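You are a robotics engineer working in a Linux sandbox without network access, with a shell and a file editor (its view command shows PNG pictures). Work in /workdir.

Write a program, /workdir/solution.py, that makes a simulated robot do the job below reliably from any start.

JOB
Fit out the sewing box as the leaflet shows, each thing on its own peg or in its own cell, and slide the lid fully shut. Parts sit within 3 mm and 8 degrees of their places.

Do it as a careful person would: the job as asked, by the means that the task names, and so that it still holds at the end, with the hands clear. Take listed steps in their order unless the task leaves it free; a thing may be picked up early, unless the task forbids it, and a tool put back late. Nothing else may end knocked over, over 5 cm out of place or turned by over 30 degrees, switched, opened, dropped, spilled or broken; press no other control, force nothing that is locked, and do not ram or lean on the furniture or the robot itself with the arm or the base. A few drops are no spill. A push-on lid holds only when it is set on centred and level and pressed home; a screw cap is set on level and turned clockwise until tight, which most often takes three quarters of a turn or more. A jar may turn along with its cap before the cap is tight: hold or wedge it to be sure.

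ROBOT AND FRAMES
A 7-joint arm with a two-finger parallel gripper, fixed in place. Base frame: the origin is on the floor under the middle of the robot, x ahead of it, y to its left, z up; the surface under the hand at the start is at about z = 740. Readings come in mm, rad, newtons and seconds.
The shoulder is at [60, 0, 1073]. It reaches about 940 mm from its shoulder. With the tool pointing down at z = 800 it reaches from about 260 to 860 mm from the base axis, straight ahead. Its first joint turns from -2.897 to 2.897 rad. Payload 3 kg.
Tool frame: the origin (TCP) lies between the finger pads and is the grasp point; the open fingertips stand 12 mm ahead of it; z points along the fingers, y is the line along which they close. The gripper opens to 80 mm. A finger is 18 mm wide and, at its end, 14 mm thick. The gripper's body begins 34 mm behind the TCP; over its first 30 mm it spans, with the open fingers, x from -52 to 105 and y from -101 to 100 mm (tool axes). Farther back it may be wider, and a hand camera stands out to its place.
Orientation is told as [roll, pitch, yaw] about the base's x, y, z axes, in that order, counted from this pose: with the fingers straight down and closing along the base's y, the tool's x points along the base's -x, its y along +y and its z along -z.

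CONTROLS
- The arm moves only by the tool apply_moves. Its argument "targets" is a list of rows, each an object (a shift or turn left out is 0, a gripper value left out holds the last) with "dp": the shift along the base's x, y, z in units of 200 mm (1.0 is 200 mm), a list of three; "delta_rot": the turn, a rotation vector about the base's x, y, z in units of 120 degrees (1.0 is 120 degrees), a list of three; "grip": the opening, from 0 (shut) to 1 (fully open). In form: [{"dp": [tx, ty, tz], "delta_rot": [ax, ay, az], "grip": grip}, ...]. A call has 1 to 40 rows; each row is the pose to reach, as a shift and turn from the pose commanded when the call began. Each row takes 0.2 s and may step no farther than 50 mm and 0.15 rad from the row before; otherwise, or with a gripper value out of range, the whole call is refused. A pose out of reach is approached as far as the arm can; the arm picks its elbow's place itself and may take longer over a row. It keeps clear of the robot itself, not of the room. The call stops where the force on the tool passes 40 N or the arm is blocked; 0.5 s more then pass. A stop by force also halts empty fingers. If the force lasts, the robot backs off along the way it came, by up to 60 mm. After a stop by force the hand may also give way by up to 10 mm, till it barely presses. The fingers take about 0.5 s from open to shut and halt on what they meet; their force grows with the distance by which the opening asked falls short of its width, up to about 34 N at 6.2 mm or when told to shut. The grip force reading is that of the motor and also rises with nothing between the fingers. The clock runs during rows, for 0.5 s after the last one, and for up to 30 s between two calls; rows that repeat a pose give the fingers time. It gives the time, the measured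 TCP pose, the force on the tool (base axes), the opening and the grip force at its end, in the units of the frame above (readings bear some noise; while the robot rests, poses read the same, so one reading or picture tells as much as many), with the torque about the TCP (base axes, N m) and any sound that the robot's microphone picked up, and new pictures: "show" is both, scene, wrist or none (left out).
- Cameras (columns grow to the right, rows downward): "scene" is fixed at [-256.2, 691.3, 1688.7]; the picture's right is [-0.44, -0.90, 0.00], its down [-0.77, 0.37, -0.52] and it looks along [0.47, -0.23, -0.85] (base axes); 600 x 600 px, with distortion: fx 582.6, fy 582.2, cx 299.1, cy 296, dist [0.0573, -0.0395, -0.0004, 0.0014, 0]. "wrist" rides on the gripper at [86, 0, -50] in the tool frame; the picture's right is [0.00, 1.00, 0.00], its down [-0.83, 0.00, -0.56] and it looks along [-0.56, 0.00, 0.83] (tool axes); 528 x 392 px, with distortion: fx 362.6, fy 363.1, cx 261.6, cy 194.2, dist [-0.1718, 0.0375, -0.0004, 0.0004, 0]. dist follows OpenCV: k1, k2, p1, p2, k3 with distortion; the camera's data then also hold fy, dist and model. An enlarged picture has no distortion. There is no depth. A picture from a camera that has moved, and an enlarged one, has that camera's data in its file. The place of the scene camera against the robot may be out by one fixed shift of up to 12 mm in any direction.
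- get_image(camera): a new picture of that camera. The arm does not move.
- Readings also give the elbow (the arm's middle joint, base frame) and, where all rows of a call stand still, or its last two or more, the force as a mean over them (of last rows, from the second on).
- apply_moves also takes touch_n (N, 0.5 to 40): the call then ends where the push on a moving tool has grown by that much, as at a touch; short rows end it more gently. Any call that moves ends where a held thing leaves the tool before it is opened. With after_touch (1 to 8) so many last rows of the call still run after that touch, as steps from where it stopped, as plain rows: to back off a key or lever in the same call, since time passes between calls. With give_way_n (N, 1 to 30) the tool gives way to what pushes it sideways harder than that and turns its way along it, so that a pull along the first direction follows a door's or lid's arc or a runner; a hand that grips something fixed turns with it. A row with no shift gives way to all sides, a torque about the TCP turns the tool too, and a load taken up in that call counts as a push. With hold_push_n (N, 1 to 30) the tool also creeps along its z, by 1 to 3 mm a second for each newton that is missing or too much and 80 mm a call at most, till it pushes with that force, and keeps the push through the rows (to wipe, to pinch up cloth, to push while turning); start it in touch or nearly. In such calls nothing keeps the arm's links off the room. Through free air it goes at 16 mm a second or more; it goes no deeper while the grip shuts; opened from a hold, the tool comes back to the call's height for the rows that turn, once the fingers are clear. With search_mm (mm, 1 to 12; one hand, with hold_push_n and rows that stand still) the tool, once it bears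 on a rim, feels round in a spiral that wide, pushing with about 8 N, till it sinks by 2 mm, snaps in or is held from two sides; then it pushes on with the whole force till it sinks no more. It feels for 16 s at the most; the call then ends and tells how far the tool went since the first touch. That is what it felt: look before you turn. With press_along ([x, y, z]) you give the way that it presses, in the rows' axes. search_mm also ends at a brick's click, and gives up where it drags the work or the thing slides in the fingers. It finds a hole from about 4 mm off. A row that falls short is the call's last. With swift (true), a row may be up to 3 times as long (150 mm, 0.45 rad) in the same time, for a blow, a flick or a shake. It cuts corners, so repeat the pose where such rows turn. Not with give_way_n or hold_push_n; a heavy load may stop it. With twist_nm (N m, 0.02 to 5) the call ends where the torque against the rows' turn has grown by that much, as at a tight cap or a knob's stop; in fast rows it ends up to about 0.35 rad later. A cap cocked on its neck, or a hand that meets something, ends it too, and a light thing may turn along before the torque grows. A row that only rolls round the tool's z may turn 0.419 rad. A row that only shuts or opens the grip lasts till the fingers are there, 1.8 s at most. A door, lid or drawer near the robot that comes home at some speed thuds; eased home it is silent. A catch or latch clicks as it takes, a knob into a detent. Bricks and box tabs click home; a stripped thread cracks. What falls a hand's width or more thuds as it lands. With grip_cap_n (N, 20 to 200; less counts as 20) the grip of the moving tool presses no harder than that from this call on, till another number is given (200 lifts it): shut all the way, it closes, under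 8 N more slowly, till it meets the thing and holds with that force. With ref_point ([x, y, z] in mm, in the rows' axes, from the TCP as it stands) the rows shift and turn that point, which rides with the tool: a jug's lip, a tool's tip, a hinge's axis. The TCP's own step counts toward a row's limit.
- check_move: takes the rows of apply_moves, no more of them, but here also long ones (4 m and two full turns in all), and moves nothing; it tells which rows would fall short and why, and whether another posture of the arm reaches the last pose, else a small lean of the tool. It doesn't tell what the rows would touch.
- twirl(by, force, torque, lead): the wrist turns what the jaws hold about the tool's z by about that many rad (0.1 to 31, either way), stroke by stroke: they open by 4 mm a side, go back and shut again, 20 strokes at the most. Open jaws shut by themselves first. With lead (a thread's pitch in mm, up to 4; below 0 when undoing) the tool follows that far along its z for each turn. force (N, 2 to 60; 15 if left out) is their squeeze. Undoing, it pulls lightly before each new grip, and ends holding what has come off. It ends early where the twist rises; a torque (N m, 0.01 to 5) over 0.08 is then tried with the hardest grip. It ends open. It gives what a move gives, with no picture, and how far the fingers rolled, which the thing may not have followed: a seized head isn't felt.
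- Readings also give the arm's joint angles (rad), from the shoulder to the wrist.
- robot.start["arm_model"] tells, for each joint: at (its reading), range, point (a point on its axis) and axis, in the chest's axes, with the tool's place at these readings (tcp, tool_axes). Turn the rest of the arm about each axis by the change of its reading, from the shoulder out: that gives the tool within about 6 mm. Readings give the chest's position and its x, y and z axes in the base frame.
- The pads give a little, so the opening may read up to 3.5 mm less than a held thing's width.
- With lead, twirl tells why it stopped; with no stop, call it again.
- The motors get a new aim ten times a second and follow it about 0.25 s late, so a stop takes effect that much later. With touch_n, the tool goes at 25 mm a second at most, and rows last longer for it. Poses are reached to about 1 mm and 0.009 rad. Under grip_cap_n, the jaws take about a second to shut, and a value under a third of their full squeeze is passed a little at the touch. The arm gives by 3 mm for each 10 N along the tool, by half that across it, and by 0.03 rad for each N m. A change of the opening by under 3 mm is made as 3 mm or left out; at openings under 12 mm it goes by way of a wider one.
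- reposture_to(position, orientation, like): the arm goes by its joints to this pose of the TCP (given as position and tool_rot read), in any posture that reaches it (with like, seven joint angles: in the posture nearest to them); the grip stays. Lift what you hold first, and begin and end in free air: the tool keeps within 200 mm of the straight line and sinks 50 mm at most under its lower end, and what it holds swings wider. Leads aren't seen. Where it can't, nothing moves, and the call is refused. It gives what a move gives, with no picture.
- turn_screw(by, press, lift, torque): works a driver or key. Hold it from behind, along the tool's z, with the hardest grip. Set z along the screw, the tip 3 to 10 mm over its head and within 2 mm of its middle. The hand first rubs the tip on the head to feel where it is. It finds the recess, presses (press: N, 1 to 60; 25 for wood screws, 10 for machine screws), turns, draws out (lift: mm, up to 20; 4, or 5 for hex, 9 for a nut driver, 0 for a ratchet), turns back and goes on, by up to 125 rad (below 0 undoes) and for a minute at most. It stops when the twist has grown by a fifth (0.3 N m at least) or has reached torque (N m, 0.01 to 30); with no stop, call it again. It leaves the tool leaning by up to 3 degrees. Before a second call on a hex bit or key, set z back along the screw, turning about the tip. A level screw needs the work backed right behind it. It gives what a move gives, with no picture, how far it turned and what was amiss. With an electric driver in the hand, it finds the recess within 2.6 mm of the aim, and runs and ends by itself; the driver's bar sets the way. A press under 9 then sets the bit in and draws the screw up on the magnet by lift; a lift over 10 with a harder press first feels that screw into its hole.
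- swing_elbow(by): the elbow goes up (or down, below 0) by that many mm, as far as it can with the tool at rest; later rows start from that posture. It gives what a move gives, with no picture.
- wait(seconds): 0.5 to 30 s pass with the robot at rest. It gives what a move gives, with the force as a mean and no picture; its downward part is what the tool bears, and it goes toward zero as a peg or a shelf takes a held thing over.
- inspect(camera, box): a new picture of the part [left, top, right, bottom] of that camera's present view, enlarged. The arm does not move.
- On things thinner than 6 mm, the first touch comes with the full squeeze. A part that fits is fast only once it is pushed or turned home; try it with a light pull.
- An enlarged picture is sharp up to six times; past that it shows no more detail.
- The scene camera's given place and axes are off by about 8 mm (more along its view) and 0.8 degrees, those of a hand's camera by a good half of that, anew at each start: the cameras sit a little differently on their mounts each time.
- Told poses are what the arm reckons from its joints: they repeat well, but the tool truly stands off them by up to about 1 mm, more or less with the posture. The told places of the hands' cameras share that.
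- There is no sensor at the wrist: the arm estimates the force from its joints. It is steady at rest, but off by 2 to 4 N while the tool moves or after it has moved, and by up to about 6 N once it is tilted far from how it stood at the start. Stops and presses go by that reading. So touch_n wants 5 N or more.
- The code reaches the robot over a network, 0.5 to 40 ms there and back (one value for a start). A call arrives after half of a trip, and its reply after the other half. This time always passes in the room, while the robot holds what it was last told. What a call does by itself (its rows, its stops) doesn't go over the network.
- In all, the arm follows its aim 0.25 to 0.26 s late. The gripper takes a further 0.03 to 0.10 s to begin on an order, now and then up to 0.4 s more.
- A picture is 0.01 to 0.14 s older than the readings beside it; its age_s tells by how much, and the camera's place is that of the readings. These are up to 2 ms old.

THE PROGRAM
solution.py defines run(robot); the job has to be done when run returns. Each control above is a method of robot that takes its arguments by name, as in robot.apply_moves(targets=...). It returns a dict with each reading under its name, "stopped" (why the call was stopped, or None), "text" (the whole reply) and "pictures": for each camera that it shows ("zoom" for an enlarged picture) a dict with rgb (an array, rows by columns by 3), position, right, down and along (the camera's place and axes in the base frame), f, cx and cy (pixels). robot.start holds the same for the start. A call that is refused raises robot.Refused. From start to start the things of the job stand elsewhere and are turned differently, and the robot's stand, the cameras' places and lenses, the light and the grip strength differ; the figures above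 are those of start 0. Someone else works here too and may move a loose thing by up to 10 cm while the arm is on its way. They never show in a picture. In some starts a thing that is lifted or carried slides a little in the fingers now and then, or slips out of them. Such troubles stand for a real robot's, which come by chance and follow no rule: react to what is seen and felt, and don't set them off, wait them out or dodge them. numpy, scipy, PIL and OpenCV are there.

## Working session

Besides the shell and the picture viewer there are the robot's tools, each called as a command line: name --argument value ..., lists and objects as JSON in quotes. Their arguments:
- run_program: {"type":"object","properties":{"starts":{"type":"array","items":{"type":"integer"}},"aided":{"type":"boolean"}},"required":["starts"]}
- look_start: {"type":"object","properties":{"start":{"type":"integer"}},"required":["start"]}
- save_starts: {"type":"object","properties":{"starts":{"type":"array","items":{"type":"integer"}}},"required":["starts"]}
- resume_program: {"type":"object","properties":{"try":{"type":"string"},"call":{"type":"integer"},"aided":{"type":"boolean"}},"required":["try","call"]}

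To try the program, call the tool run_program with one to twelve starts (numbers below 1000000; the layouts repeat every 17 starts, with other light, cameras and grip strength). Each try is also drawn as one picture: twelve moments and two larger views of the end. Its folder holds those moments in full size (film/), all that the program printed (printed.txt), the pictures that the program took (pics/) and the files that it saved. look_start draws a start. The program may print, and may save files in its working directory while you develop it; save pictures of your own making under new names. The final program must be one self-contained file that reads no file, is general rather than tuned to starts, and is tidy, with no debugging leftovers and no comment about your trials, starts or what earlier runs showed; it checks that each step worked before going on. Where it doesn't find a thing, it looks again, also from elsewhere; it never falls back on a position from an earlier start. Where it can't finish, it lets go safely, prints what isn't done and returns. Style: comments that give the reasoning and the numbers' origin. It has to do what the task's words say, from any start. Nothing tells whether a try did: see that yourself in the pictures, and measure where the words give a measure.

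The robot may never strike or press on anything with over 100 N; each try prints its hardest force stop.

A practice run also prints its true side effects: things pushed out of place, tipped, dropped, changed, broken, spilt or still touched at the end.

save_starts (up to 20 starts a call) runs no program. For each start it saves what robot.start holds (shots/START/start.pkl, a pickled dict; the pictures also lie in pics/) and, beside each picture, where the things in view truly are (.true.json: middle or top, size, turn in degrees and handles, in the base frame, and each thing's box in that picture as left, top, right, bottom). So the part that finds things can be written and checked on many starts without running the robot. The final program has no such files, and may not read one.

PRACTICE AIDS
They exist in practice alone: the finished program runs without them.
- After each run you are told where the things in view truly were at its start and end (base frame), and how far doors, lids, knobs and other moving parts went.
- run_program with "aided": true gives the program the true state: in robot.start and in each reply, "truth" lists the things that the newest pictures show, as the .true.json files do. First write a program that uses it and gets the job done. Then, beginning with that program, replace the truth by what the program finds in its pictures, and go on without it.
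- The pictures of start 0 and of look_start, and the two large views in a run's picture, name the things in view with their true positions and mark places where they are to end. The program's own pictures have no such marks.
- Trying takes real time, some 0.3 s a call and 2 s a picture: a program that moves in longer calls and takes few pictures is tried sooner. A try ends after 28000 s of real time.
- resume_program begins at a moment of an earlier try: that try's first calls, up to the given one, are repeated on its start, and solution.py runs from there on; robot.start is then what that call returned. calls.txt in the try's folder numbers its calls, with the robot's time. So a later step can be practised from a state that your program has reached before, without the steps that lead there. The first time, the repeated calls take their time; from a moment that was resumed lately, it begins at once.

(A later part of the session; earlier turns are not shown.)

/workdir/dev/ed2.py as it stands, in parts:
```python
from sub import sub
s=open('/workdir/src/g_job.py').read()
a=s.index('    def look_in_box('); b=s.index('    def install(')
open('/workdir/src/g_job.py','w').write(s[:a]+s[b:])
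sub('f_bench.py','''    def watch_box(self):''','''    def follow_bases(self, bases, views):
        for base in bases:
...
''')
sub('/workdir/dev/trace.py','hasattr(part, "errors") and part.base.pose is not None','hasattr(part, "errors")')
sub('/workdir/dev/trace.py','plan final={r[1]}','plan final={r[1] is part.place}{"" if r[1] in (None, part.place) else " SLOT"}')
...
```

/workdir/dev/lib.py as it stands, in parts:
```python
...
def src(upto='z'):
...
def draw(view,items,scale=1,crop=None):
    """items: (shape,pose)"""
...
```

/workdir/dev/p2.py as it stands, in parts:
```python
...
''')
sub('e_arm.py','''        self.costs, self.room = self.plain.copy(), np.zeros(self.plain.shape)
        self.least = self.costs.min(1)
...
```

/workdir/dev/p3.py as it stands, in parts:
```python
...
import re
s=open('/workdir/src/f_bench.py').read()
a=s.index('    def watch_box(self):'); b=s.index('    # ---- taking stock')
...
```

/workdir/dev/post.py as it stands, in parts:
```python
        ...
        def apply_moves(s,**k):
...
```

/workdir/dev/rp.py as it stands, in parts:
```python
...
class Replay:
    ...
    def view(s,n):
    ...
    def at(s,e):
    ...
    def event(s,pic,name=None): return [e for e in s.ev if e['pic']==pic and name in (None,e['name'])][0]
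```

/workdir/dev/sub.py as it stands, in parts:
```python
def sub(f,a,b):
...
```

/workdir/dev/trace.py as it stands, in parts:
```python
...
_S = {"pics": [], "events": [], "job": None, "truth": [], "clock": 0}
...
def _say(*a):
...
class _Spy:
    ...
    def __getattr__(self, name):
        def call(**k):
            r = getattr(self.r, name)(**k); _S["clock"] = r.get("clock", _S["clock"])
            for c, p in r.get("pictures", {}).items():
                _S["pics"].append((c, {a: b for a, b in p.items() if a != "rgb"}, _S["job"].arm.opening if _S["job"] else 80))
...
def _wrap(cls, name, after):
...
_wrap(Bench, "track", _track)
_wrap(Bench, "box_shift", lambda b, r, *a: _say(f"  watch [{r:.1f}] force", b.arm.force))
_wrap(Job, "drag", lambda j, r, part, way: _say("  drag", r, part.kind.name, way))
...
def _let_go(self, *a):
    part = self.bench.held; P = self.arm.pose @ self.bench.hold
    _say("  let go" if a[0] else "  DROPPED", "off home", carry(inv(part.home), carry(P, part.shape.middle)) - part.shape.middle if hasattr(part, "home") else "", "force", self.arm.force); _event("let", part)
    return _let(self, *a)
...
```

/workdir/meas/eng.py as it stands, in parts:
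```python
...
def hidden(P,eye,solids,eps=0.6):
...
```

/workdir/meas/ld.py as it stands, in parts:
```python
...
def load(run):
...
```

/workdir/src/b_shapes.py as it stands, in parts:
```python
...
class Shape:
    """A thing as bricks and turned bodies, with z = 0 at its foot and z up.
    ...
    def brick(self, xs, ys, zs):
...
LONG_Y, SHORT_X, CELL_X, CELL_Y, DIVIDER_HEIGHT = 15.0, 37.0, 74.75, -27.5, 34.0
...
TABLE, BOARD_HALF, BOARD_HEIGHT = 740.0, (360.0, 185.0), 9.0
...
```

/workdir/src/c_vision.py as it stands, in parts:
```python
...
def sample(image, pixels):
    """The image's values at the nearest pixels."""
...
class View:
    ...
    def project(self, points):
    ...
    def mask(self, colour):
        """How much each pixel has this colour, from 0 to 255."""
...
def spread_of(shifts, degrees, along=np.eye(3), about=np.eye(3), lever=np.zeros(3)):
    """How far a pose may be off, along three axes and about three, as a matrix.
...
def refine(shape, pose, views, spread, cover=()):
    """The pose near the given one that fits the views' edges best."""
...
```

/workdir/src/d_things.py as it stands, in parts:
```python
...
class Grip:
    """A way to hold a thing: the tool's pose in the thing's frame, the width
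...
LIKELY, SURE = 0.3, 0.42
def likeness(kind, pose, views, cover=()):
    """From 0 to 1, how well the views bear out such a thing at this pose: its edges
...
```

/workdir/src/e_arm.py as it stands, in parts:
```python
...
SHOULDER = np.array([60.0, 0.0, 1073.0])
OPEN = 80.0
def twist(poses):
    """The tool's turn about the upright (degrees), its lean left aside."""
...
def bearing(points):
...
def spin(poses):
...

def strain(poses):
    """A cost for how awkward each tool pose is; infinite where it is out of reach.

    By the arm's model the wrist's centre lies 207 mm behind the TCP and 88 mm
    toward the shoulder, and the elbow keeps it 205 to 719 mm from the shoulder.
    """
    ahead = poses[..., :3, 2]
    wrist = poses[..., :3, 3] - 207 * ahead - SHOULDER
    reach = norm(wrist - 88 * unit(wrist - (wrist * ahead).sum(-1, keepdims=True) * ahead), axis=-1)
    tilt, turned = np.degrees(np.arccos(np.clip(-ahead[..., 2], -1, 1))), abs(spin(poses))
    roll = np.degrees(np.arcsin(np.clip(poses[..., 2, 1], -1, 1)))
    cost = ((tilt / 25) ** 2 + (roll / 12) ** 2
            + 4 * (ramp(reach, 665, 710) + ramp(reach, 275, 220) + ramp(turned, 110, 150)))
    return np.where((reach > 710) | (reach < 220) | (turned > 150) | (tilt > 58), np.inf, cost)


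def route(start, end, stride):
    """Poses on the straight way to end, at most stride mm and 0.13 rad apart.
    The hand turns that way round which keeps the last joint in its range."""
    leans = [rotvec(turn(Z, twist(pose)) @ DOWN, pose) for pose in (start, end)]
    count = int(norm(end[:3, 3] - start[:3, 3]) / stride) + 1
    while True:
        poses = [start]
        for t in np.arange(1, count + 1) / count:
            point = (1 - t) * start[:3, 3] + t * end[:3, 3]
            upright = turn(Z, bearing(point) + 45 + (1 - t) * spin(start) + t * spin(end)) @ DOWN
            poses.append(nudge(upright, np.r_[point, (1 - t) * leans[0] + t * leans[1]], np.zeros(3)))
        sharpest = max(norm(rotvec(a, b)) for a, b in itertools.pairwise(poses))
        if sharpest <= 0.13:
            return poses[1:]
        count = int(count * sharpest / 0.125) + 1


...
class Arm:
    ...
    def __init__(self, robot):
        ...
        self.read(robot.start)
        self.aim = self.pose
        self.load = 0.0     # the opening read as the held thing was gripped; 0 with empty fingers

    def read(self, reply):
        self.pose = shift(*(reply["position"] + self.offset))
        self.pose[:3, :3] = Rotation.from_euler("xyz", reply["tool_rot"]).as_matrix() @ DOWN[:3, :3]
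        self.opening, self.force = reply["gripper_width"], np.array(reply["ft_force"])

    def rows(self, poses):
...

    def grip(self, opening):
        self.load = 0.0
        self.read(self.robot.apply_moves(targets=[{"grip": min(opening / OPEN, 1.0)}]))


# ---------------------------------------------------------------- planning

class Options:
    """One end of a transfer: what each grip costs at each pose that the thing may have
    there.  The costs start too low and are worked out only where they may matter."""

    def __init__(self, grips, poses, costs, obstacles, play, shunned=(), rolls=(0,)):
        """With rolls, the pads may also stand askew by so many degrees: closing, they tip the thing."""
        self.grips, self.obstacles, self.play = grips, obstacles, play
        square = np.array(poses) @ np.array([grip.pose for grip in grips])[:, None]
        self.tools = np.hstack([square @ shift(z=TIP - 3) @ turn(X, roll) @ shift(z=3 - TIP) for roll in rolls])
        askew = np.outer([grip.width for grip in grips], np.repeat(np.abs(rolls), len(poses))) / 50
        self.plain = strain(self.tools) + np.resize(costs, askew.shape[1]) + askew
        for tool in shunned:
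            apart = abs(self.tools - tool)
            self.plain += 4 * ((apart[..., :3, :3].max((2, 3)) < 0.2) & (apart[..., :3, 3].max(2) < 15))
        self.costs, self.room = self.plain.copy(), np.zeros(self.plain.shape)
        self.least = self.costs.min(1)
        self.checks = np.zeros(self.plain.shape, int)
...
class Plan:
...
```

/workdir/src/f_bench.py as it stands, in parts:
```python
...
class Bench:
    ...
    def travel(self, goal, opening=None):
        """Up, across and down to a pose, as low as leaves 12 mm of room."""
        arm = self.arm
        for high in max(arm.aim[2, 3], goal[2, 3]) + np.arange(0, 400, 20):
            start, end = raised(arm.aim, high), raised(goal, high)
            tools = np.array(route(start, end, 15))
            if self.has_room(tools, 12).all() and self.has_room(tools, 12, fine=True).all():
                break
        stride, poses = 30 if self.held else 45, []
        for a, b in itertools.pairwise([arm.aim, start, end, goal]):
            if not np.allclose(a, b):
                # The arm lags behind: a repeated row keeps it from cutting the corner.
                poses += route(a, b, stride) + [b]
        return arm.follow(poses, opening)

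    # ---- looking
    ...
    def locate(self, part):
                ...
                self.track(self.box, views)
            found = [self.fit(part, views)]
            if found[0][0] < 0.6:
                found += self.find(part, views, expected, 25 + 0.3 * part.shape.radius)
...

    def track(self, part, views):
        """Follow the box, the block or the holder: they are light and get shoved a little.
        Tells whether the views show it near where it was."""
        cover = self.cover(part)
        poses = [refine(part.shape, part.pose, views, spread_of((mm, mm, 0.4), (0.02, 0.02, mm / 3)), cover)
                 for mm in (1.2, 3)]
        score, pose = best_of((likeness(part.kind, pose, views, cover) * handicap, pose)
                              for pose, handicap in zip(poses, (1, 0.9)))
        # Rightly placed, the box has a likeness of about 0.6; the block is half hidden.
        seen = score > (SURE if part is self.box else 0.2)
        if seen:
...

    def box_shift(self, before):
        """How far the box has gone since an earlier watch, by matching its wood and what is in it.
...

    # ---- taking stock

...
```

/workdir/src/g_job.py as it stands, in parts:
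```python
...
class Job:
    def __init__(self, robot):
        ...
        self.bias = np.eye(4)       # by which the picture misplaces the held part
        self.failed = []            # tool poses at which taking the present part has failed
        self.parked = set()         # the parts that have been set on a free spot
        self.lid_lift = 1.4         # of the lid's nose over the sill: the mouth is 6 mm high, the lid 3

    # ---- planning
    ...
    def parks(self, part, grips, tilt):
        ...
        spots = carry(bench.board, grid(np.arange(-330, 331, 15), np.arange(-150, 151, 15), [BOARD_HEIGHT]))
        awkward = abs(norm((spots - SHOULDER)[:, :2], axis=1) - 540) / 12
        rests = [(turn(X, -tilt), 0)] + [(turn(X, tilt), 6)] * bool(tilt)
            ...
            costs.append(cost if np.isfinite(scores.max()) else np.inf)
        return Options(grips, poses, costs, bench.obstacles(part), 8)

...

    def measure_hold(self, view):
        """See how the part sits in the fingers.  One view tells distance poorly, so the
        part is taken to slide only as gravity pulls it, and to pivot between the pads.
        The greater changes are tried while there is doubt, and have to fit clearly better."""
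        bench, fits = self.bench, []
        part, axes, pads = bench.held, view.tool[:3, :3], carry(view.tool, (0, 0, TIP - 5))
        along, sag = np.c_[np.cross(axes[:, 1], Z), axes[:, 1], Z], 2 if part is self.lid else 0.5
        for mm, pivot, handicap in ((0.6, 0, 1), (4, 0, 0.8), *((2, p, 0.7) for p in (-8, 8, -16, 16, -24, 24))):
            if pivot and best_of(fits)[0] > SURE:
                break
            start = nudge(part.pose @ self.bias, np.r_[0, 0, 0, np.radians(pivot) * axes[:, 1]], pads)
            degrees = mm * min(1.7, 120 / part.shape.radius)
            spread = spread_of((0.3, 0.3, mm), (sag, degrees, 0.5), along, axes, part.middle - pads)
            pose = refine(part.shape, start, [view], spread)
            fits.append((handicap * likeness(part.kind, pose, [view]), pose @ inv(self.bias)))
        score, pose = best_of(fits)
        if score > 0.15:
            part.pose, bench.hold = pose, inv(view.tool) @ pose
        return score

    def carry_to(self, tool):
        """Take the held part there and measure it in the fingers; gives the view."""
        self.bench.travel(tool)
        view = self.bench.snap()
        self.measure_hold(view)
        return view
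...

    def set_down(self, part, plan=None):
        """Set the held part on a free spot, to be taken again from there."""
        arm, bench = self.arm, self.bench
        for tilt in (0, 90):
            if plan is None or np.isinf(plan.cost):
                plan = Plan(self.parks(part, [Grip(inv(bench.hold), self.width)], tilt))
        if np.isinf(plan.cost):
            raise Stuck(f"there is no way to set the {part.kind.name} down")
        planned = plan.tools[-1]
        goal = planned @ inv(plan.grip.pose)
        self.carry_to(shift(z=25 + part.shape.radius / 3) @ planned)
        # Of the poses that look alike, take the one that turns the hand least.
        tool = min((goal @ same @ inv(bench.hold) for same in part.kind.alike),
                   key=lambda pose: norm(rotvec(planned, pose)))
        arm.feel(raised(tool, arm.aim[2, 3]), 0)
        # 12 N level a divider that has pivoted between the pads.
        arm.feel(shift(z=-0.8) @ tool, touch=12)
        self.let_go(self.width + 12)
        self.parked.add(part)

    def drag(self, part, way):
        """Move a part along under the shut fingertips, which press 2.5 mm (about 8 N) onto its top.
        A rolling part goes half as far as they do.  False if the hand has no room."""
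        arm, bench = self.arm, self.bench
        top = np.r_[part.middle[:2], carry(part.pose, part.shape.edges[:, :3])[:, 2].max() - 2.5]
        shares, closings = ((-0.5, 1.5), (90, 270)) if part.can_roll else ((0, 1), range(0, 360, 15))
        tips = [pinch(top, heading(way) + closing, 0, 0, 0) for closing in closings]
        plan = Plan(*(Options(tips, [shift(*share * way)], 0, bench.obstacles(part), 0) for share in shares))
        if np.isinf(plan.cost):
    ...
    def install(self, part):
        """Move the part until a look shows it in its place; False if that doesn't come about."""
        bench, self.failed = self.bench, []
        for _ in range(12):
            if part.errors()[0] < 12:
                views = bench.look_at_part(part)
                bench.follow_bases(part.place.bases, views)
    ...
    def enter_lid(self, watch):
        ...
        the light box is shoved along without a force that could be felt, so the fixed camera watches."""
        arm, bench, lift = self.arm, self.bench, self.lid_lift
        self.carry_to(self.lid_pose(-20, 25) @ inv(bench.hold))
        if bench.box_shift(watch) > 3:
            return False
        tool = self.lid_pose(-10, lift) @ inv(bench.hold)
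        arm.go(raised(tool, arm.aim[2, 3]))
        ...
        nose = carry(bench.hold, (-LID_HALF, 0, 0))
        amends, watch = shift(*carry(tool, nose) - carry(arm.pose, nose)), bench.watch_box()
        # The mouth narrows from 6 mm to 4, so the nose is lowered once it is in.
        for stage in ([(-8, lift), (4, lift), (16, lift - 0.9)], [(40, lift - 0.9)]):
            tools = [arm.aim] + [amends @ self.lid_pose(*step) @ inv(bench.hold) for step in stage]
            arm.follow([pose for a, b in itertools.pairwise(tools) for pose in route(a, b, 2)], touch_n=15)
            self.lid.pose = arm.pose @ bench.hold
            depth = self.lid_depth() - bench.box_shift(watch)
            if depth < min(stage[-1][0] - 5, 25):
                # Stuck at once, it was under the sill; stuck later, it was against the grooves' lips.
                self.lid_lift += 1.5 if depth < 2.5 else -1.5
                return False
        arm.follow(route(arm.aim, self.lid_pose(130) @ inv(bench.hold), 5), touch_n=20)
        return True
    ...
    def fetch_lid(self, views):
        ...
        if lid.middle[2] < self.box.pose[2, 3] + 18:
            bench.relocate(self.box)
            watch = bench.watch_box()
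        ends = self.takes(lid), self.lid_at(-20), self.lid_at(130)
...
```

```bash
cd /workdir/dev && cp -r ../src ../src_017 && cat > ed1.py <<'E'
from sub import sub
# ---- arm
sub('e_arm.py','''def strain(poses):
    """A cost for how awkward each tool pose is; infinite where it is out of reach.

    By the arm's model the wrist's centre lies 207 mm behind the TCP and 88 mm
    toward the shoulder, and the elbow keeps it 205 to 719 mm from the shoulder.
    """
    ahead = poses[..., :3, 2]
    wrist = poses[..., :3, 3] - 207 * ahead - SHOULDER
    reach = norm(wrist - 88 * unit(wrist - (wrist * ahead).sum(-1, keepdims=True) * ahead), axis=-1)
    tilt, turned = np.degrees(np.arccos(np.clip(-ahead[..., 2], -1, 1))), abs(spin(poses))
    roll = np.degrees(np.arcsin(np.clip(poses[..., 2, 1], -1, 1)))
    cost = ((tilt / 25) ** 2 + (roll / 12) ** 2
            + 4 * (ramp(reach, 665, 710) + ramp(reach, 275, 220) + ramp(turned, 110, 150)))
    return np.where((reach > 710) | (reach < 220) | (turned > 150) | (tilt > 58), np.inf, cost)


def route(start, end, stride):
    """Poses on the straight way to end, at most stride mm and 0.13 rad apart.
    The hand turns that way round which keeps the last joint in its range."""
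    leans = [rotvec(turn(Z, twist(pose)) @ DOWN, pose) for pose in (start, end)]
    count = int(norm(end[:3, 3] - start[:3, 3]) / stride) + 1
    while True:
        poses = [start]
        for t in np.arange(1, count + 1) / count:
            point = (1 - t) * start[:3, 3] + t * end[:3, 3]
            upright = turn(Z, bearing(point) + 45 + (1 - t) * spin(start) + t * spin(end)) @ DOWN
            poses.append(nudge(upright, np.r_[point, (1 - t) * leans[0] + t * leans[1]], np.zeros(3)))
        sharpest = max(norm(rotvec(a, b)) for a, b in itertools.pairwise(poses))
        if sharpest <= 0.13:
            return poses[1:]
        count = int(count * sharpest / 0.125) + 1
''','''def span(points):
    """How far out the points are from the first joint's axis."""
    return norm((points - SHOULDER)[..., :2], axis=-1)


def strain(poses):
    """A cost for how awkward each tool pose is; infinite where it is out of reach.

    By the arm's model the wrist's centre lies 207 mm behind the TCP and 88 mm toward the
    shoulder.  Upper arm (327 mm) and forearm (393 mm) keep it 205 to 719 mm from the shoulder.
    The wrist bends back by 33 degrees at most, and near straight the arm may wind it round.
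    """
    def arccos(values):
        return np.degrees(np.arccos(np.clip(values, -1, 1)))

    ahead = poses[..., :3, 2]
    wrist = poses[..., :3, 3] - 207 * ahead - SHOULDER
    wrist = wrist - 88 * unit(wrist - (wrist * ahead).sum(-1, keepdims=True) * ahead)
    reach, outward = norm(wrist, axis=-1), unit(wrist * (1, 1, 0))
    # Angles from straight up; the forearm's own axis lies 12 degrees off the line from elbow to wrist.
    forearm = arccos(wrist[..., 2] / reach) + arccos((393 ** 2 + reach ** 2 - 327 ** 2) / (786 * reach)) + 12
    bend = 180 - np.degrees(np.arctan2((ahead * outward).sum(-1), -ahead[..., 2])) - forearm
    tilt, roll, turned = arccos(-ahead[..., 2]), arccos(poses[..., 2, 1]) - 90, abs(spin(poses))
    cost = (tilt / 25) ** 2 + (roll / 12) ** 2 + 4 * (
        ramp(reach, 665, 710) + ramp(reach, 275, 220) + ramp(turned, 110, 150) + ramp(bend, 10, -25))
    return np.where((reach > 710) | (reach < 220) | (turned > 150) | (tilt > 58) | (bend < -30), np.inf, cost)


def route(start, end, stride, least_span=0):
    """Poses on the way to end, at most stride mm and 0.13 rad apart: straight, but bowed out round
    the robot to the least span.  The hand turns that way round which keeps the last joint in its range."""
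    leans = [rotvec(turn(Z, twist(pose)) @ DOWN, pose) for pose in (start, end)]
    count = 1
    while True:
        poses = [start]
        for t in np.arange(1, count + 1) / count:
            point = (1 - t) * start[:3, 3] + t * end[:3, 3]
            point += unit((point - SHOULDER) * (1, 1, 0)) * max(0, least_span - span(point))
            upright = turn(Z, bearing(point) + 45 + (1 - t) * spin(start) + t * spin(end)) @ DOWN
            poses.append(nudge(upright, np.r_[point, (1 - t) * leans[0] + t * leans[1]], np.zeros(3)))
        excess = max(max(norm((b - a)[:3, 3]) / stride, norm(rotvec(a, b)) / 0.13)
                     for a, b in itertools.pairwise(poses))
        if excess <= 1:
            return poses[1:]
        count = int(count * excess) + 1
''')
sub('e_arm.py','''        self.load = 0.0     # the opening read as the held thing was gripped; 0 with empty fingers
''','''        self.load = 0.0         # the opening read as the held thing was gripped; 0 with empty fingers
        self.stalled = False    # whether the joints couldn't follow a move
''')
sub('e_arm.py','''        self.opening, self.force = reply["gripper_width"], np.array(reply["ft_force"])
''','''        self.opening, self.joints = reply["gripper_width"], reply["joint angles"]
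''')
sub('e_arm.py','''                self.aim = self.pose
                return False
            # The next''','''                self.aim = self.pose
                self.stalled |= "out of reach" in reply["text"] or "blocked" in str(reply["stopped"])
                return False
            # The next''')
sub('e_arm.py','''    def grip(self, opening):
        self.load = 0.0
        self.read(self.robot.apply_moves(targets=[{"grip": min(opening / OPEN, 1.0)}]))
''','''    def grip(self, opening):
        self.load = 0.0
        self.read(self.robot.apply_moves(targets=[{"grip": min(opening / OPEN, 1.0)}]))

    def change_posture(self, control, **arguments):
        with contextlib.suppress(self.robot.Refused):
            self.read(control(**arguments))
        self.aim = self.pose

    def swing_elbow(self, mm):
        self.change_posture(self.robot.swing_elbow, by=mm)

    def unwind(self):
        """The arm picks its own posture and can wind its 3rd and 5th joints up toward their ends,
        where no pose is reached any more.  Then go high over everything and back to the first posture."""
        if self.stalled or abs(self.joints[2]) > 1.7 or abs(self.joints[4]) > 2.1:
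            start = self.robot.start
            for _ in range(int(TABLE + 340 - self.aim[2, 3]) // 40):
                self.follow([shift(z=40) @ self.aim])
            self.change_posture(self.robot.reposture_to, position=start["position"],
                                orientation=start["tool_rot"], like=start["joint angles"])
            self.stalled = False
''')
# ---- bench
sub('f_bench.py','''        """Up, across and down to a pose, as low as leaves 12 mm of room."""
        arm = self.arm
        for high in max(arm.aim[2, 3], goal[2, 3]) + np.arange(0, 400, 20):
            start, end = raised(arm.aim, high), raised(goal, high)
            tools = np.array(route(start, end, 15))
            if self.has_room(tools, 12).all() and self.has_room(tools, 12, fine=True).all():
                break
        stride, poses = 30 if self.held else 45, []
        for a, b in itertools.pairwise([arm.aim, start, end, goal]):
            if not np.allclose(a, b):
                # The arm lags behind: a repeated row keeps it from cutting the corner.
                poses += route(a, b, stride) + [b]
        return arm.follow(poses, opening)
''','''        """Up, across and down to a pose, as low as leaves 12 mm of room; tells whether it got there.
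        If the arm's posture is in the way, it is tried once more from a fresh one."""
        arm = self.arm
        for _ in range(2):
            arm.unwind()
            least_span = min(480, span(arm.aim[:3, 3]), span(goal[:3, 3]))
            for high in max(arm.aim[2, 3], goal[2, 3]) + np.arange(0, 400, 20):
                start, end = raised(arm.aim, high), raised(goal, high)
                tools = np.array(route(start, end, 15, least_span))
                if self.has_room(tools, 12).all() and self.has_room(tools, 12, fine=True).all():
                    break
            stride, poses = 30 if self.held else 45, []
            for a, b in itertools.pairwise([arm.aim, start, end, goal]):
                if not np.allclose(a, b):
                    # The arm lags behind: a repeated row keeps it from cutting the corner.
                    poses += route(a, b, stride, least_span) + [b]
            arrived = arm.follow(poses, opening)
            if not arm.stalled:
                break
        return arrived
''')
sub('f_bench.py','''            found = [self.fit(part, views)]
''','''            found = [self.fit(part, views)] + ([self.fit_base(part, views)] if part is self.box else [])
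''')
sub('f_bench.py','''            if found[0][0] < 0.6:''','''            if best_of(found)[0] < 0.6:''')
sub('f_bench.py','''    def track(self, part, views):
        """Follow the box, the block or the holder: they are light and get shoved a little.
        Tells whether the views show it near where it was."""
        cover = self.cover(part)
        poses = [refine(part.shape, part.pose, views, spread_of((mm, mm, 0.4), (0.02, 0.02, mm / 3)), cover)
                 for mm in (1.2, 3)]
        score, pose = best_of((likeness(part.kind, pose, views, cover) * handicap, pose)
                              for pose, handicap in zip(poses, (1, 0.9)))
        # Rightly placed, the box has a likeness of about 0.6; the block is half hidden.
''','''    def fit_base(self, base, views):
        """Likeness and pose of the box, the block or the holder, which are light and get shoved a little.
        Rightly placed, the box has a likeness of about 0.65, but slid along its walls still up to 0.5."""
        cover, fits = self.cover(base), []
        shoves = sorted(grid(*[range(-21, 22, 7)] * 2), key=norm) if base is self.box else [(0, 0)]
        for mm, shove, handicap in ((1.2, (0, 0), 1), *((3, shove, 0.9) for shove in shoves)):
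            spread = spread_of((mm, mm, 0.4), (0.02, 0.02, mm / 3))
            pose = refine(base.shape, base.pose @ shift(*shove), views, spread, cover)
            fits.append((handicap * likeness(base.kind, pose, views, cover), pose))
            if len(fits) > 1 and best_of(fits)[0] > 0.55:
                break
        return best_of(fits)

    def track(self, part, views):
        """Follow a base; tells whether the views show it near where it was.  The block is half hidden."""
        score, pose = self.fit_base(part, views)
''')
s=open('/workdir/src/f_bench.py').read(); a=s.index('    def box_shift(self, before):'); b=s.index('    # ---- taking stock')
s=s[:a]+'''    def box_marks(self, watch):
        """Points, 4 mm apart, at which a watch shows the box's wood or what is in it."""
        points = carry(self.box.pose, grid(np.arange(-135, 136, 4), np.arange(-92, 93, 4), [DIVIDER_HEIGHT]))
        warm = np.maximum.reduce([watch.mask(colour) for colour in ("brown", "wood", "red", "yellow")])
        return points[sample(cv2.dilate(warm, np.ones((5, 5))), watch.project(points)) > 128]

    def clear_watch(self):
        """A watch that shows a fair share of the box's 2400 marks; the elbow may have to get out of the way."""
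        for mm in (-70, -70, 300):
            if len(self.box_marks(watch := self.watch_box())) > 600:
                return watch
            self.arm.swing_elbow(mm)
        return self.watch_box()

    def box_shift(self, before, after):
        """The way that the box has gone between two watches, by matching its marks.
        The fixed camera is off by a centimetre or two, but that doesn't change."""
        points = self.box_marks(before)
        tones = sample(before.tones, before.project(points))

        def unlike(way):
            moved = sample(after.tones, after.project(points + way))
            return np.minimum(norm(moved - tones, axis=1), 3).sum()

        rough = min(grid(*[np.arange(-100, 101, 4)] * 2, [0]), key=unlike)
        way = min(rough + grid(*[np.arange(-3, 4)] * 2, [0]), key=unlike)
        return way * (unlike(way) < 0.8 * unlike(np.zeros(3)))

'''+s[b:]
open('/workdir/src/f_bench.py','w').write(s)
# ---- job
sub('g_job.py','''        self.lid_lift = 1.4         # of the lid's nose over the sill: the mouth is 6 mm high, the lid 3
''','''        # Heights of the lid's nose over the sill, try by try: the grooves' mouth is 6 mm high, the lid 3.
        self.lid_lifts = itertools.cycle((1.7, 0.8, 2.6))
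''')
sub('g_job.py','awkward = abs(norm((spots - SHOULDER)[:, :2], axis=1) - 540) / 12','awkward = abs(span(spots) - 540) / 12')
sub('g_job.py','''        along, sag = np.c_[np.cross(axes[:, 1], Z), axes[:, 1], Z], 2 if part is self.lid else 0.5
''','''        # The lid's knob sits squarely between the pads, more exactly than the picture could tell.
        along, askew = np.c_[np.cross(axes[:, 1], Z), axes[:, 1], Z], 0.02 if part is self.lid else 0.5
''')
sub('g_job.py','(sag, degrees, 0.5)','(askew, degrees, askew)')
sub('g_job.py','''        arm, bench, lift = self.arm, self.bench, self.lid_lift
        self.carry_to(self.lid_pose(-20, 25) @ inv(bench.hold))
        if bench.box_shift(watch) > 3:
            return False
''','''        arm, bench, lift = self.arm, self.bench, next(self.lid_lifts)
        self.carry_to(self.lid_pose(-20, 25) @ inv(bench.hold))
        earlier, watch = watch, bench.clear_watch()
        if arm.stalled or norm(bench.box_shift(earlier, watch)) > 3:
            return False
''')
sub('g_job.py','''        amends, watch = shift(*carry(tool, nose) - carry(arm.pose, nose)), bench.watch_box()
        # The mouth narrows from 6 mm to 4, so the nose is lowered once it is in.
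        for stage in ([(-8, lift), (4, lift), (16, lift - 0.9)], [(40, lift - 0.9)]):
''','''        amends = shift(*carry(tool, nose) - carry(arm.pose, nose))
        # The mouth narrows from 6 mm to 4, so the nose is laid on the sill once it is in.
        for stage in ([(-8, lift), (4, lift), (8, lift - 1.8), (16, lift - 1.8)], [(40, lift - 1.5)]):
''')
sub('g_job.py','''            depth = self.lid_depth() - bench.box_shift(watch)
            if depth < min(stage[-1][0] - 5, 25):
                # Stuck at once, it was under the sill; stuck later, it was against the grooves' lips.
                self.lid_lift += 1.5 if depth < 2.5 else -1.5
                return False
''','''            shove = bench.box_shift(watch, bench.watch_box())
            if self.lid_depth() - norm(shove) < min(stage[-1][0] - 5, 25):
                bench.move(self.box, shift(*shove) @ self.box.pose)
                return False
''')
sub('g_job.py','''            bench.relocate(self.box)
            watch = bench.watch_box()''','''            bench.relocate(self.box)
            watch = bench.clear_watch()''')
s=open('/workdir/src/g_job.py').read(); a=s.index('    def set_down(self, part, plan=None):'); b=s.index('    def drag(self')
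s=s[:a]+'''    def set_down(self, part, plan=None):
        """Set the held part on a free spot, to be taken again from there."""
        arm, bench = self.arm, self.bench
        for _ in range(3):
            for tilt in (0, 90):
                if plan is None or np.isinf(plan.cost):
                    plan = Plan(self.parks(part, [Grip(inv(bench.hold), self.width)], tilt))
            if np.isinf(plan.cost):
                break
            planned = plan.tools[-1]
            goal = planned @ inv(plan.grip.pose)
            self.carry_to(shift(z=25 + part.shape.radius / 3) @ planned)
            # Of the poses that look alike, take the one that turns the hand least.
            tool = min((goal @ same @ inv(bench.hold) for same in part.kind.alike),
                       key=lambda pose: norm(rotvec(planned, pose)))
            if not arm.stalled:
                arm.feel(raised(tool, arm.aim[2, 3]), 0)
                # 12 N level a divider that has pivoted between the pads.
                arm.feel(shift(z=-0.8) @ tool, touch=12)
            if not arm.stalled:
                self.let_go(self.width + 12)
                self.parked.add(part)
                return
            self.failed.append(planned)
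            plan = None
        raise Stuck(f"there is no way to set the {part.kind.name} down")

'''+s[b:]
open('/workdir/src/g_job.py','w').write(s)
sub('g_job.py','return Options(grips, poses, costs, bench.obstacles(part), 8)','return Options(grips, poses, costs, bench.obstacles(part), 8, self.failed)')
sub('g_job.py','''        self.failed = []            # tool poses at which taking the present part has failed''','''        self.failed = []            # tool poses that have failed for the present part''')
sub('g_job.py','''        bench, self.failed = self.bench, []
        for _ in range(12):
''','''        bench, self.failed = self.bench, []
        self.arm.swing_elbow(300)       # left to itself, it drifts to one side
        for _ in range(12):
''')
sub('/workdir/dev/trace.py','''_wrap(Bench, "box_shift", lambda b, r, *a: _say(f"  watch [{r:.1f}] force", b.arm.force))''','''_wrap(Bench, "box_shift", lambda b, r, *a: _say(f"  watch [{norm(r):.1f}] marks", len(b.box_marks(a[0])), len(b.box_marks(a[1])), "force", _S["force"]))''')
sub('/workdir/dev/trace.py','"force", self.arm.force)','"force", _S["force"], "q", np.degrees(self.arm.joints).round().astype(int)[[2,4,5]])')
sub('/workdir/dev/trace.py','''            for c, p in r.get("pictures", {}).items():''','''            _S["force"] = r.get("ft_force", _S.get("force"))
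            if name == "reposture_to" or (name == "swing_elbow" and k["by"] < 0): _say("   POSTURE", name, _S.get("q"), np.degrees(r["joint angles"]).round(), r["position"], r["stopped"])
            if "joint angles" in r: _S["q"] = np.degrees(r["joint angles"]).round()
            for c, p in r.get("pictures", {}).items():''')
E
python3 ed1.py && cat > y3.py <<'E'
from lib import *
import cv2
s=src('e').replace("    return np.where((reach > 710)","    strain.bend=bend\n    return np.where((reach > 710)"); exec(s)
log,model,off=pickle.load(open(f'/workdir/runs/018_start0/post.pkl','rb'))
for e in log[:48]:
    c=strain(e['T']); q=np.degrees(e['q']); 
    if abs(q[2])<25 and abs(q[4])<25 or strain.bend<10: print(f"{strain.bend:.0f} q6 {q[5]:.0f} q5 {q[4]:.0f} q3 {q[2]:.0f} cost {c:.1f}")
A=shift(500,-100,850)@DOWN; B=shift(100,520,850)@turn(Z,70)@DOWN
t=time.time(); r=route(A,B,45,450); print(len(r),[round(span(p[:3,3])) for p in r],time.time()-t, len(route(A,A,5)), len(route(A,shift(z=10)@A,2)))
E
OMP_NUM_THREADS=1 python3 y3.py; grep -n "\.force" ../src/*.py
```

```text
21 q6 22 q5 23 q3 -20 cost 3.5
51 q6 51 q5 5 q3 -17 cost 0.1
46 q6 46 q5 5 q3 -7 cost 2.0
8 q6 17 q5 -41 q3 -97 cost 4.4
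8 q6 27 q5 -66 q3 -17 cost 1.6
75 q6 75 q5 2 q3 -7 cost 4.1
75 q6 75 q5 2 q3 -7 cost 4.1
2 q6 8 q5 46 q3 -27 cost 2.3
36 q6 36 q5 5 q3 -19 cost 0.1
-26 q6 -32 q5 46 q3 62 cost 7.2
92 q6 91 q5 -1 q3 18 cost 3.2
27 q6 28 q5 8 q3 20 cost 0.0
30 q6 30 q5 1 q3 15 cost 0.0
42 q6 42 q5 -12 q3 7 cost 0.1
4 q6 17 q5 -46 q3 -34 cost 3.9
28 q6 27 q5 1 q3 3 cost 0.0
-19 q6 33 q5 -101 q3 14 cost 6.5
43 q6 44 q5 -5 q3 24 cost 0.1
28 q6 28 q5 5 q3 14 cost 3.4
-1 q6 5 q5 -51 q3 -30 cost 2.7
10 q6 25 q5 -50 q3 -61 cost 3.3
10 q6 25 q5 -50 q3 -61 cost 3.3
72 q6 74 q5 18 q3 -19 cost 1.2
7 q6 7 q5 1 q3 -19 cost 2.8
35 q6 35 q5 -2 q3 -18 cost 0.4
81 q6 83 q5 -18 q3 14 cost 3.2
69 q6 70 q5 11 q3 -1 cost 0.4
24 [450, 450, 450, 450, 450, 450, 450, 450, 450, 450, 450, 450, 450, 450, 450, 450, 450, 450, 450, 450, 452, 474, 497, 522] 0.005009889602661133 1 6
```

```bash
cd /workdir/dev && grep -n -B4 -A22 "p54\]" ../runs/017_start35/trace.txt | cut -c1-170 | sed 's/stopped in row.*lies on the r/touch/' | head -40; cat > y4.py <<'E'
from rp import *
R=Replay('017_start35'); ims=[]
for n,name in ((53,'pick'),(54,'hold'),(55,'hold')):
    e=R.event(n,name); part=R.at(e); v=R.view(n)
    ims.append(draw(v,[(part.shape,part.pose)],crop=(part.middle,40,500)))
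cv2.imwrite('/workdir/v/a.png',np.hstack(ims))
E
OMP_NUM_THREADS=1 python3 y4.py
```

```text
37-[292s p50] seat orange reel fit0.61 s0.61 HOME err 0.5 mm 0.1 deg [-0.2 -0.1 -0.4] | est-true [-0.1 -1.  -0.3] tilt 180 yaw 20.0
38-[300s p52] locate green reel fit0.67 [352.5 223.4   9.1] tilt 0 yaw 0 | est-true [ 0.6 -1.  -0.5] tilt 0 yaw -94.0
39-[300s p52]   plan final=True cost 14.2 grip 2.8 w 25.9 rooms [5.3 7.9] (tilt 11 spin 33 r 822) (tilt 7 spin -39 r 607)
40-[310s p53]   grasp True opening 25.1
41:[317s p54]   hold 0.19 moved [ 0.2 -0.1 -0.1] turned [-0.1 -0.1  0. ] w 25.1 | est-true [ 2.4 -2.1 -1.1] tilt 9 yaw -138.0
42:[322s p54]    STOP touch [418.5, 490.1, 823.5] [0.4, -0.4, 1.3
43-[323s p55]   hold 0.21 moved [ 0.  -0.1 -0. ] turned [-0.1  0.1  0. ] w 25.1 | est-true [ 2.6 -1.3 -0.3] tilt 9 yaw -139.0
44-[327s p55]    STOP touch [418.7, 489.6, 823.6] [0.7, 0.1, 1.5]
45-[329s p56]   hold 0.21 moved [0.  0.  0.1] turned [-0.  -0.1  0. ] w 25.1 | est-true [ 3.2 -0.7 -1.3] tilt 9 yaw -138.0
46-[333s p56]    STOP touch [418.4, 490.9, 823.9] [0.5, -0.5, 1.1
47-[335s p57]   hold 0.21 moved [0.1 0.1 0.2] turned [-0.  -0.6  0. ] w 25.1 | est-true [ 2.9 -0.7 -0.2] tilt 10 yaw -139.0
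48-[340s p57]    STOP touch [418.5, 489.9, 823.7] [0.4, -1.3, 1.4
49-[341s p58]   hold 0.21 moved [0.  0.1 0.1] turned [-0.  -0.3  0. ] w 25.1 | est-true [ 3.5 -0.4 -0.9] tilt 10 yaw -139.0
50-[346s p58]    STOP touch [419.9, 490.0, 823.6] [0.7, 1.4, 1.4]
51-[347s p59]   hold 0.21 moved [-0.2  0.   0.1] turned [-0.1  0.2  0. ] w 25.1 | est-true [ 2.7  0.5 -0.7] tilt 11 yaw -140.0
52-[352s p59]    STOP touch [417.4, 490.6, 824.0] [-1.0, -0.1, 2.
53-[356s p60]   hold 0.17 moved [-0.1 -0.1 -0. ] turned [ 0.1  0.2 -0. ] w 25.1 | est-true [ 2.8 -2.5 -0.5] tilt 11 yaw 160.0
54-[360s p60]   let go off home [ 285.1 -101.9   -3.3] force [-0.6 -0.8  6.1]
55-[368s p62] locate green reel fit0.48 find0.57 [278.7 -59.3  17.7] tilt 0 yaw 0 | est-true [ 0.7 -0.  -0.8] tilt 0 yaw 160.0
56-[368s p62]   plan final=True cost 3.0 grip 0.4 w 25.9 rooms [10.   8.1] (tilt 0 spin -70 r 533) (tilt 0 spin -69 r 608)
57-[378s p63]   grasp True opening 25.1
58-[383s p64]   hold 0.60 moved [-0.2  0.3  0.1] turned [-0.1  0.1  0. ] w 25.1 | est-true [ 0.2 -0.4 -0.8] tilt 0 yaw -170.0
59-[388s p64]   let go off home [ 0.   0.3 17.8] force [ 0.9 -0.8  1.5]
60-[397s p66] seat green reel fit0.62 s0.64 HOME err 0.6 mm 0.1 deg [ 0.1  0.1 -0.6] | est-true [ 0.  -0.9 -0.5] tilt 0 yaw -170.0
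61-[404s p68] locate purple reel fit0.65 [ 49.2 111.1   8.6] tilt 0 yaw 0 | est-true [-0.2 -0.4 -0.5] tilt 0 yaw -151.0
62-[404s p68]   plan final=True cost 3.0 grip 0.4 w 25.9 rooms [10.   8.1] (tilt 0 spin -49 r 671) (tilt 0 spin -65 r 603)
63-[411s p69]   grasp True opening 25.1
64-[415s p70]   hold 0.58 moved [-0.3  0.4  0. ] turned [-0.1  0.2  0. ] w 25.1 | est-true [-0.3 -0.2 -0.7] tilt 0 yaw -166.0
```

View /workdir/v/a.png

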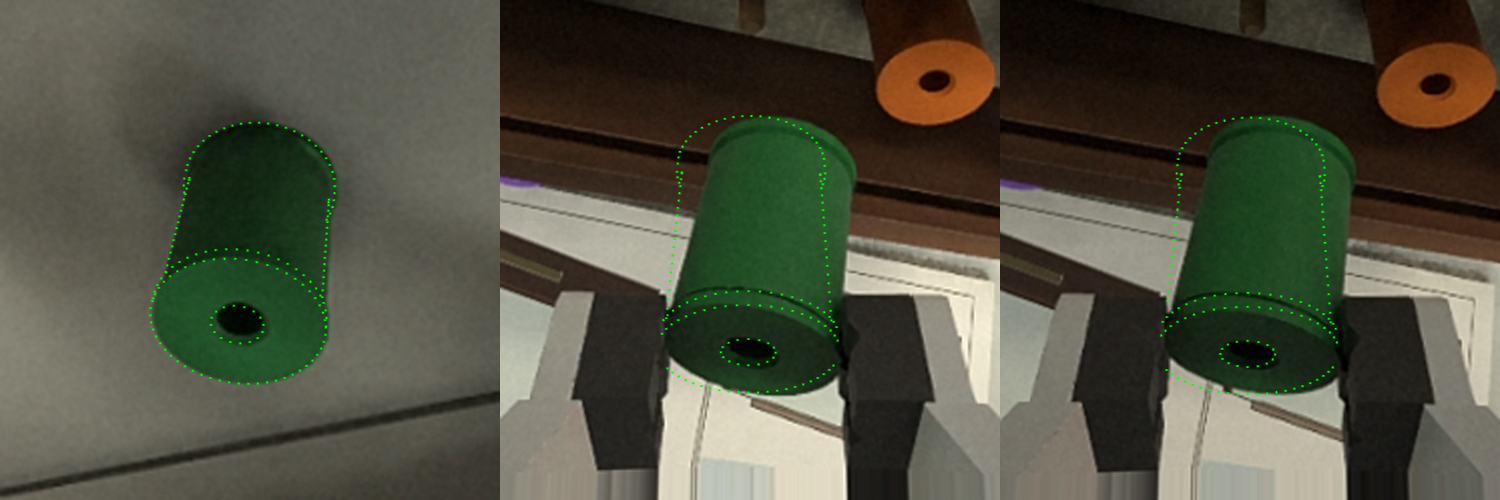

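```bash
cd /workdir/dev && cat > ed2.py <<'E'
s=open('/workdir/src/g_job.py').read(); a=s.index('    def measure_hold(self, view):'); b=s.index('    def carry_to(self')
s=s[:a]+'''    def measure_hold(self, view):
        """See how the part sits in the fingers.  One view tells distance poorly, so the part is taken
        to slide only as gravity pulls it, to pivot between the pads, or to rock on a narrow flange.
        The greater changes are tried while there is doubt, and have to fit clearly better."""
        bench, fits = self.bench, []
        part, axes, pads = bench.held, view.tool[:3, :3], carry(view.tool, (0, 0, TIP - 5))
        along = np.c_[np.cross(axes[:, 1], Z), axes[:, 1], Z]
        changes = [(0.6, 0, 0, 1), (4, 0, 0, 0.8)] + [(2, 0, pivot, 0.7) for pivot in (-8, 8, -16, 16, -24, 24)]
        changes += [(2, rock, 0, 0.7) for rock in (-6, 6, -12, 12) if part.kind.is_round]
        for mm, rock, pivot, handicap in changes:
            if (rock or pivot) and best_of(fits)[0] > SURE:
                break
            start = nudge(part.pose @ self.bias, np.r_[0, 0, 0, axes @ np.radians([rock, pivot, 0])], pads)
            # The lid's knob sits square between the pads, more exactly than the picture could tell.
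            askew = 0.02 if part is self.lid else 2.5 if rock else 0.5
            degrees = askew, mm * min(1.7, 120 / part.shape.radius), askew
            spread = spread_of((0.3, 0.3, mm), degrees, along, axes, part.middle - pads)
            pose = refine(part.shape, start, [view], spread)
            fits.append((handicap * likeness(part.kind, pose, [view]), pose @ inv(self.bias)))
        score, pose = best_of(fits)
        if score > 0.15:
            part.pose, bench.hold = pose, inv(view.tool) @ pose
        return score

'''+s[b:]
open('/workdir/src/g_job.py','w').write(s)
E
python3 ed2.py; cat > y4.py <<'E'
from rp import *
R=Replay('017_start35'); e=R.event(54,'hold'); part=R.at(e); h=R.b.hold.copy()
print(R.job.measure_hold(R.view(54)), np.degrees(rotvec(h,R.b.hold)), part.middle-[t for t in e['truth'] if 'green' in t['name']][0]['centre'])
for st in (34,35,36,39,40,41,42,44,45):
    L=open(f'/workdir/runs/017_start{st}/trace.txt').read().split('\n')
    print(st,[l[:130] for l in L if ' tab ' in l or ('tape' in l and 'seat' in l)], [l for l in L if 'stock box' in l][0][:10])
E
OMP_NUM_THREADS=1 python3 y4.py
```

```text
0.44449791926348164 [-8.88  0.45  0.98] [-0.09 -1.09 -0.64]
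34 ['[585s p98]   tab True [ 359.1 -199.9    9.4] tilt 0 yaw 52 | est-true [-1.1 -0.7 -0.7] tilt 0 yaw 50.0', '[615s p102] seat tape measure fit0.67 s0.65 HOME err 0.7 mm 0.3 deg [ 0.5  0.  -0.6] | est-true [-1.4 -0.3 -0.6] tilt 0 yaw -46.0'] [38s p14] 
35 ['[726s p119]   tab True [ 290.  -174.8   10.2] tilt 0 yaw 54 | est-true [-0.  -1.4 -0.5] tilt 0 yaw 53.0', '[756s p123] seat tape measure fit0.63 s0.61 HOME err 1.3 mm 0.2 deg [-0.6 -1.1 -0.6] | est-true [ 0.6 -1.3 -0.3] tilt 0 yaw -46.0'] [69s p16] 
36 ['[634s p109]   tab True [ 166.2 -221.1    9.4] tilt 0 yaw 40 | est-true [ 0.1  0.8 -0.1] tilt 0 yaw 40.0', '[665s p113] seat tape measure fit0.76 s0.76 HOME err 0.9 mm 0.1 deg [-0.3  0.8 -0.3] | est-true [-0.7  1.2 -0.2] tilt 0 yaw -46.0'] [81s p18] 
39 ['[623s p107]   tab True [ 310.  -180.9   10.2] tilt 0 yaw 146 | est-true [ 0.4 -1.1  0. ] tilt 0 yaw 148.0', '[664s p113]   tab True [276.7 -83.7   9.6] tilt 0 yaw 4 | est-true [ 0.5 -0.4 -0.4] tilt 0 yaw 2.0', '[693s p117] seat tape measure fit0.70 s0.69 HOME err 0.9 mm 0.4 deg [-0.2  0.5 -0.8] | est-true [ 0.3 -0.3 -0.2] tilt 0 yaw -55.0'] [68s p16] 
40 ['[780s p123]   tab False [ 356.3 -177.6    9.9] tilt 0 yaw -160 | est-true [ 0.6  0.4 -1.7] tilt 0 yaw 131.0', '[812s p128]   tab True [ 269.9 -147.3    9.9] tilt 0 yaw -63 | est-true [ 1.  -0.1 -1.5] tilt 0 yaw -54.0', '[841s p132] seat tape measure fit0.66 s0.65 HOME err 1.0 mm 0.3 deg [ 0.4  0.6 -0.6] | est-true [ 0.4  0.1 -1.4] tilt 0 yaw -36.0'] [83s p18] 
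41 ['[662s p114]   tab False [ 293.2 -323.1    8.5] tilt 25 yaw 21 | est-true [ 1.1 -0.9  0.7] tilt 25 yaw 168.0', '[690s p119]   tab True [ 252.6 -213.1    9.4] tilt 0 yaw 150 | est-true [ 0.2 -0.6  0.3] tilt 0 yaw 151.0', '[721s p123] seat tape measure fit0.69 s0.69 HOME err 0.5 mm 0.1 deg [-0.4  0.1 -0.2] | est-true [ 1.  -0.8  0.5] tilt 0 yaw -92.0'] [39s p14] 
42 ['[704s p115]   tab True [ 215.8 -159.7    9.3] tilt 0 yaw -34 | est-true [-0.7 -1.7 -1. ] tilt 0 yaw -34.0', '[732s p119] seat tape measure fit0.69 s0.69 HOME err 0.8 mm 0.1 deg [-0.3  0.4 -0.7] | est-true [-0.4 -0.9 -1. ] tilt 0 yaw -40.0'] [71s p18] 
44 ['[673s p109]   tab True [ 198.  -214.7    9.8] tilt 0 yaw -94 | est-true [-1.2  0.9 -0.2] tilt 0 yaw -94.0', '[702s p113] seat tape measure fit0.69 s0.69 HOME err 0.9 mm 0.1 deg [-0.  -0.5 -0.7] | est-true [-0.9  0.4 -0.1] tilt 0 yaw -45.0'] [68s p16] 
45 ['[708s p119]   tab True [ 371.7 -250.8    5.6] tilt 17 yaw -89 | est-true [-0.8  0.4 -1. ] tilt 16 yaw -89.0', '[739s p123] seat tape measure fit0.69 s0.67 HOME err 0.6 mm 0.4 deg [ 0.3  0.2 -0.5] | est-true [-0.3  0.1 -0.3] tilt 0 yaw -44.0'] [82s p18] 
```

```bash
cd /workdir/dev && grep -A9 "locate tape" ../runs/017_start42/trace.txt | cut -c1-200 | head -9; grep -h "sewing box" ../runs/017_start42/*.txt | head -3 | cut -c1-200;  cat > y4.py <<'E'
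from rp import *
ims=[]
for st,ns,k in ((40,(124,125,126,127,128,129,130),129),(42,(113,114,115,116,117),116)):
    R=Replay(f'017_start{st}'); e=R.event(k,'pick'); part=R.at(e); P=part.pose
    print(st,heading(R.b.box.pose[:3,0]))
    for n in ns:
        v=R.view(n)
        if n>k: part=R.at(R.event(n,'hold')); P=part.pose
        ims.append(draw(v,[(Shape(.7).brick((25,27),(-2.2,2.2),(6.5,11.5)),P)],crop=(carry(P,(0,0,9)),36,400)))
cv2.imwrite('/workdir/v/a.png',np.vstack([np.hstack(ims[i:i+4]) for i in (0,4,8)]))
E
OMP_NUM_THREADS=1 python3 y4.py
```

```text
[702s p114] locate tape measure fit0.71 [ 215.8 -159.7    9.3] tilt 0 yaw -0 | est-true [-0.7 -1.7 -1. ] tilt 0 yaw -34.0
[704s p115]   tab True [ 215.8 -159.7    9.3] tilt 0 yaw -34 | est-true [-0.7 -1.7 -1. ] tilt 0 yaw -34.0
[704s p115]   plan final=True cost 18.8 grip 2.8 w 50 rooms [9.1 1.9] (tilt 7 spin 19 r 499) (tilt 7 spin -5 r 642)
[714s p116]   grasp True opening 48.2
[718s p117]   hold 0.63 moved [-0.3 -0.2 -1.1] turned [0.2 0.5 0. ] w 48.2 | est-true [-1.  -1.4 -1.1] tilt 0 yaw -40.0
[723s p117]   let go off home [-0.2 -0.3 19.9] force [-0.7 -0.4  1.6]
[732s p119] seat tape measure fit0.69 s0.69 HOME err 0.8 mm 0.1 deg [-0.3  0.4 -0.7] | est-true [-0.4 -0.9 -1. ] tilt 0 yaw -40.0
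[740s p121] locate pincushion fit0.36 find0.51 [-373.8 -151.5   14.8] tilt 18 yaw 2 | est-true [-0.4 -1.6 -1. ] tilt 16 yaw 74.0
[740s p121]   plan final=True cost 20.7 grip 1.4 w 49.6 rooms [7.7 1.9] (tilt 6 spin -18 r 755) (tilt 15 spin 63 r 685)
40 -45.05410779561344
42 -44.80184832401809
```

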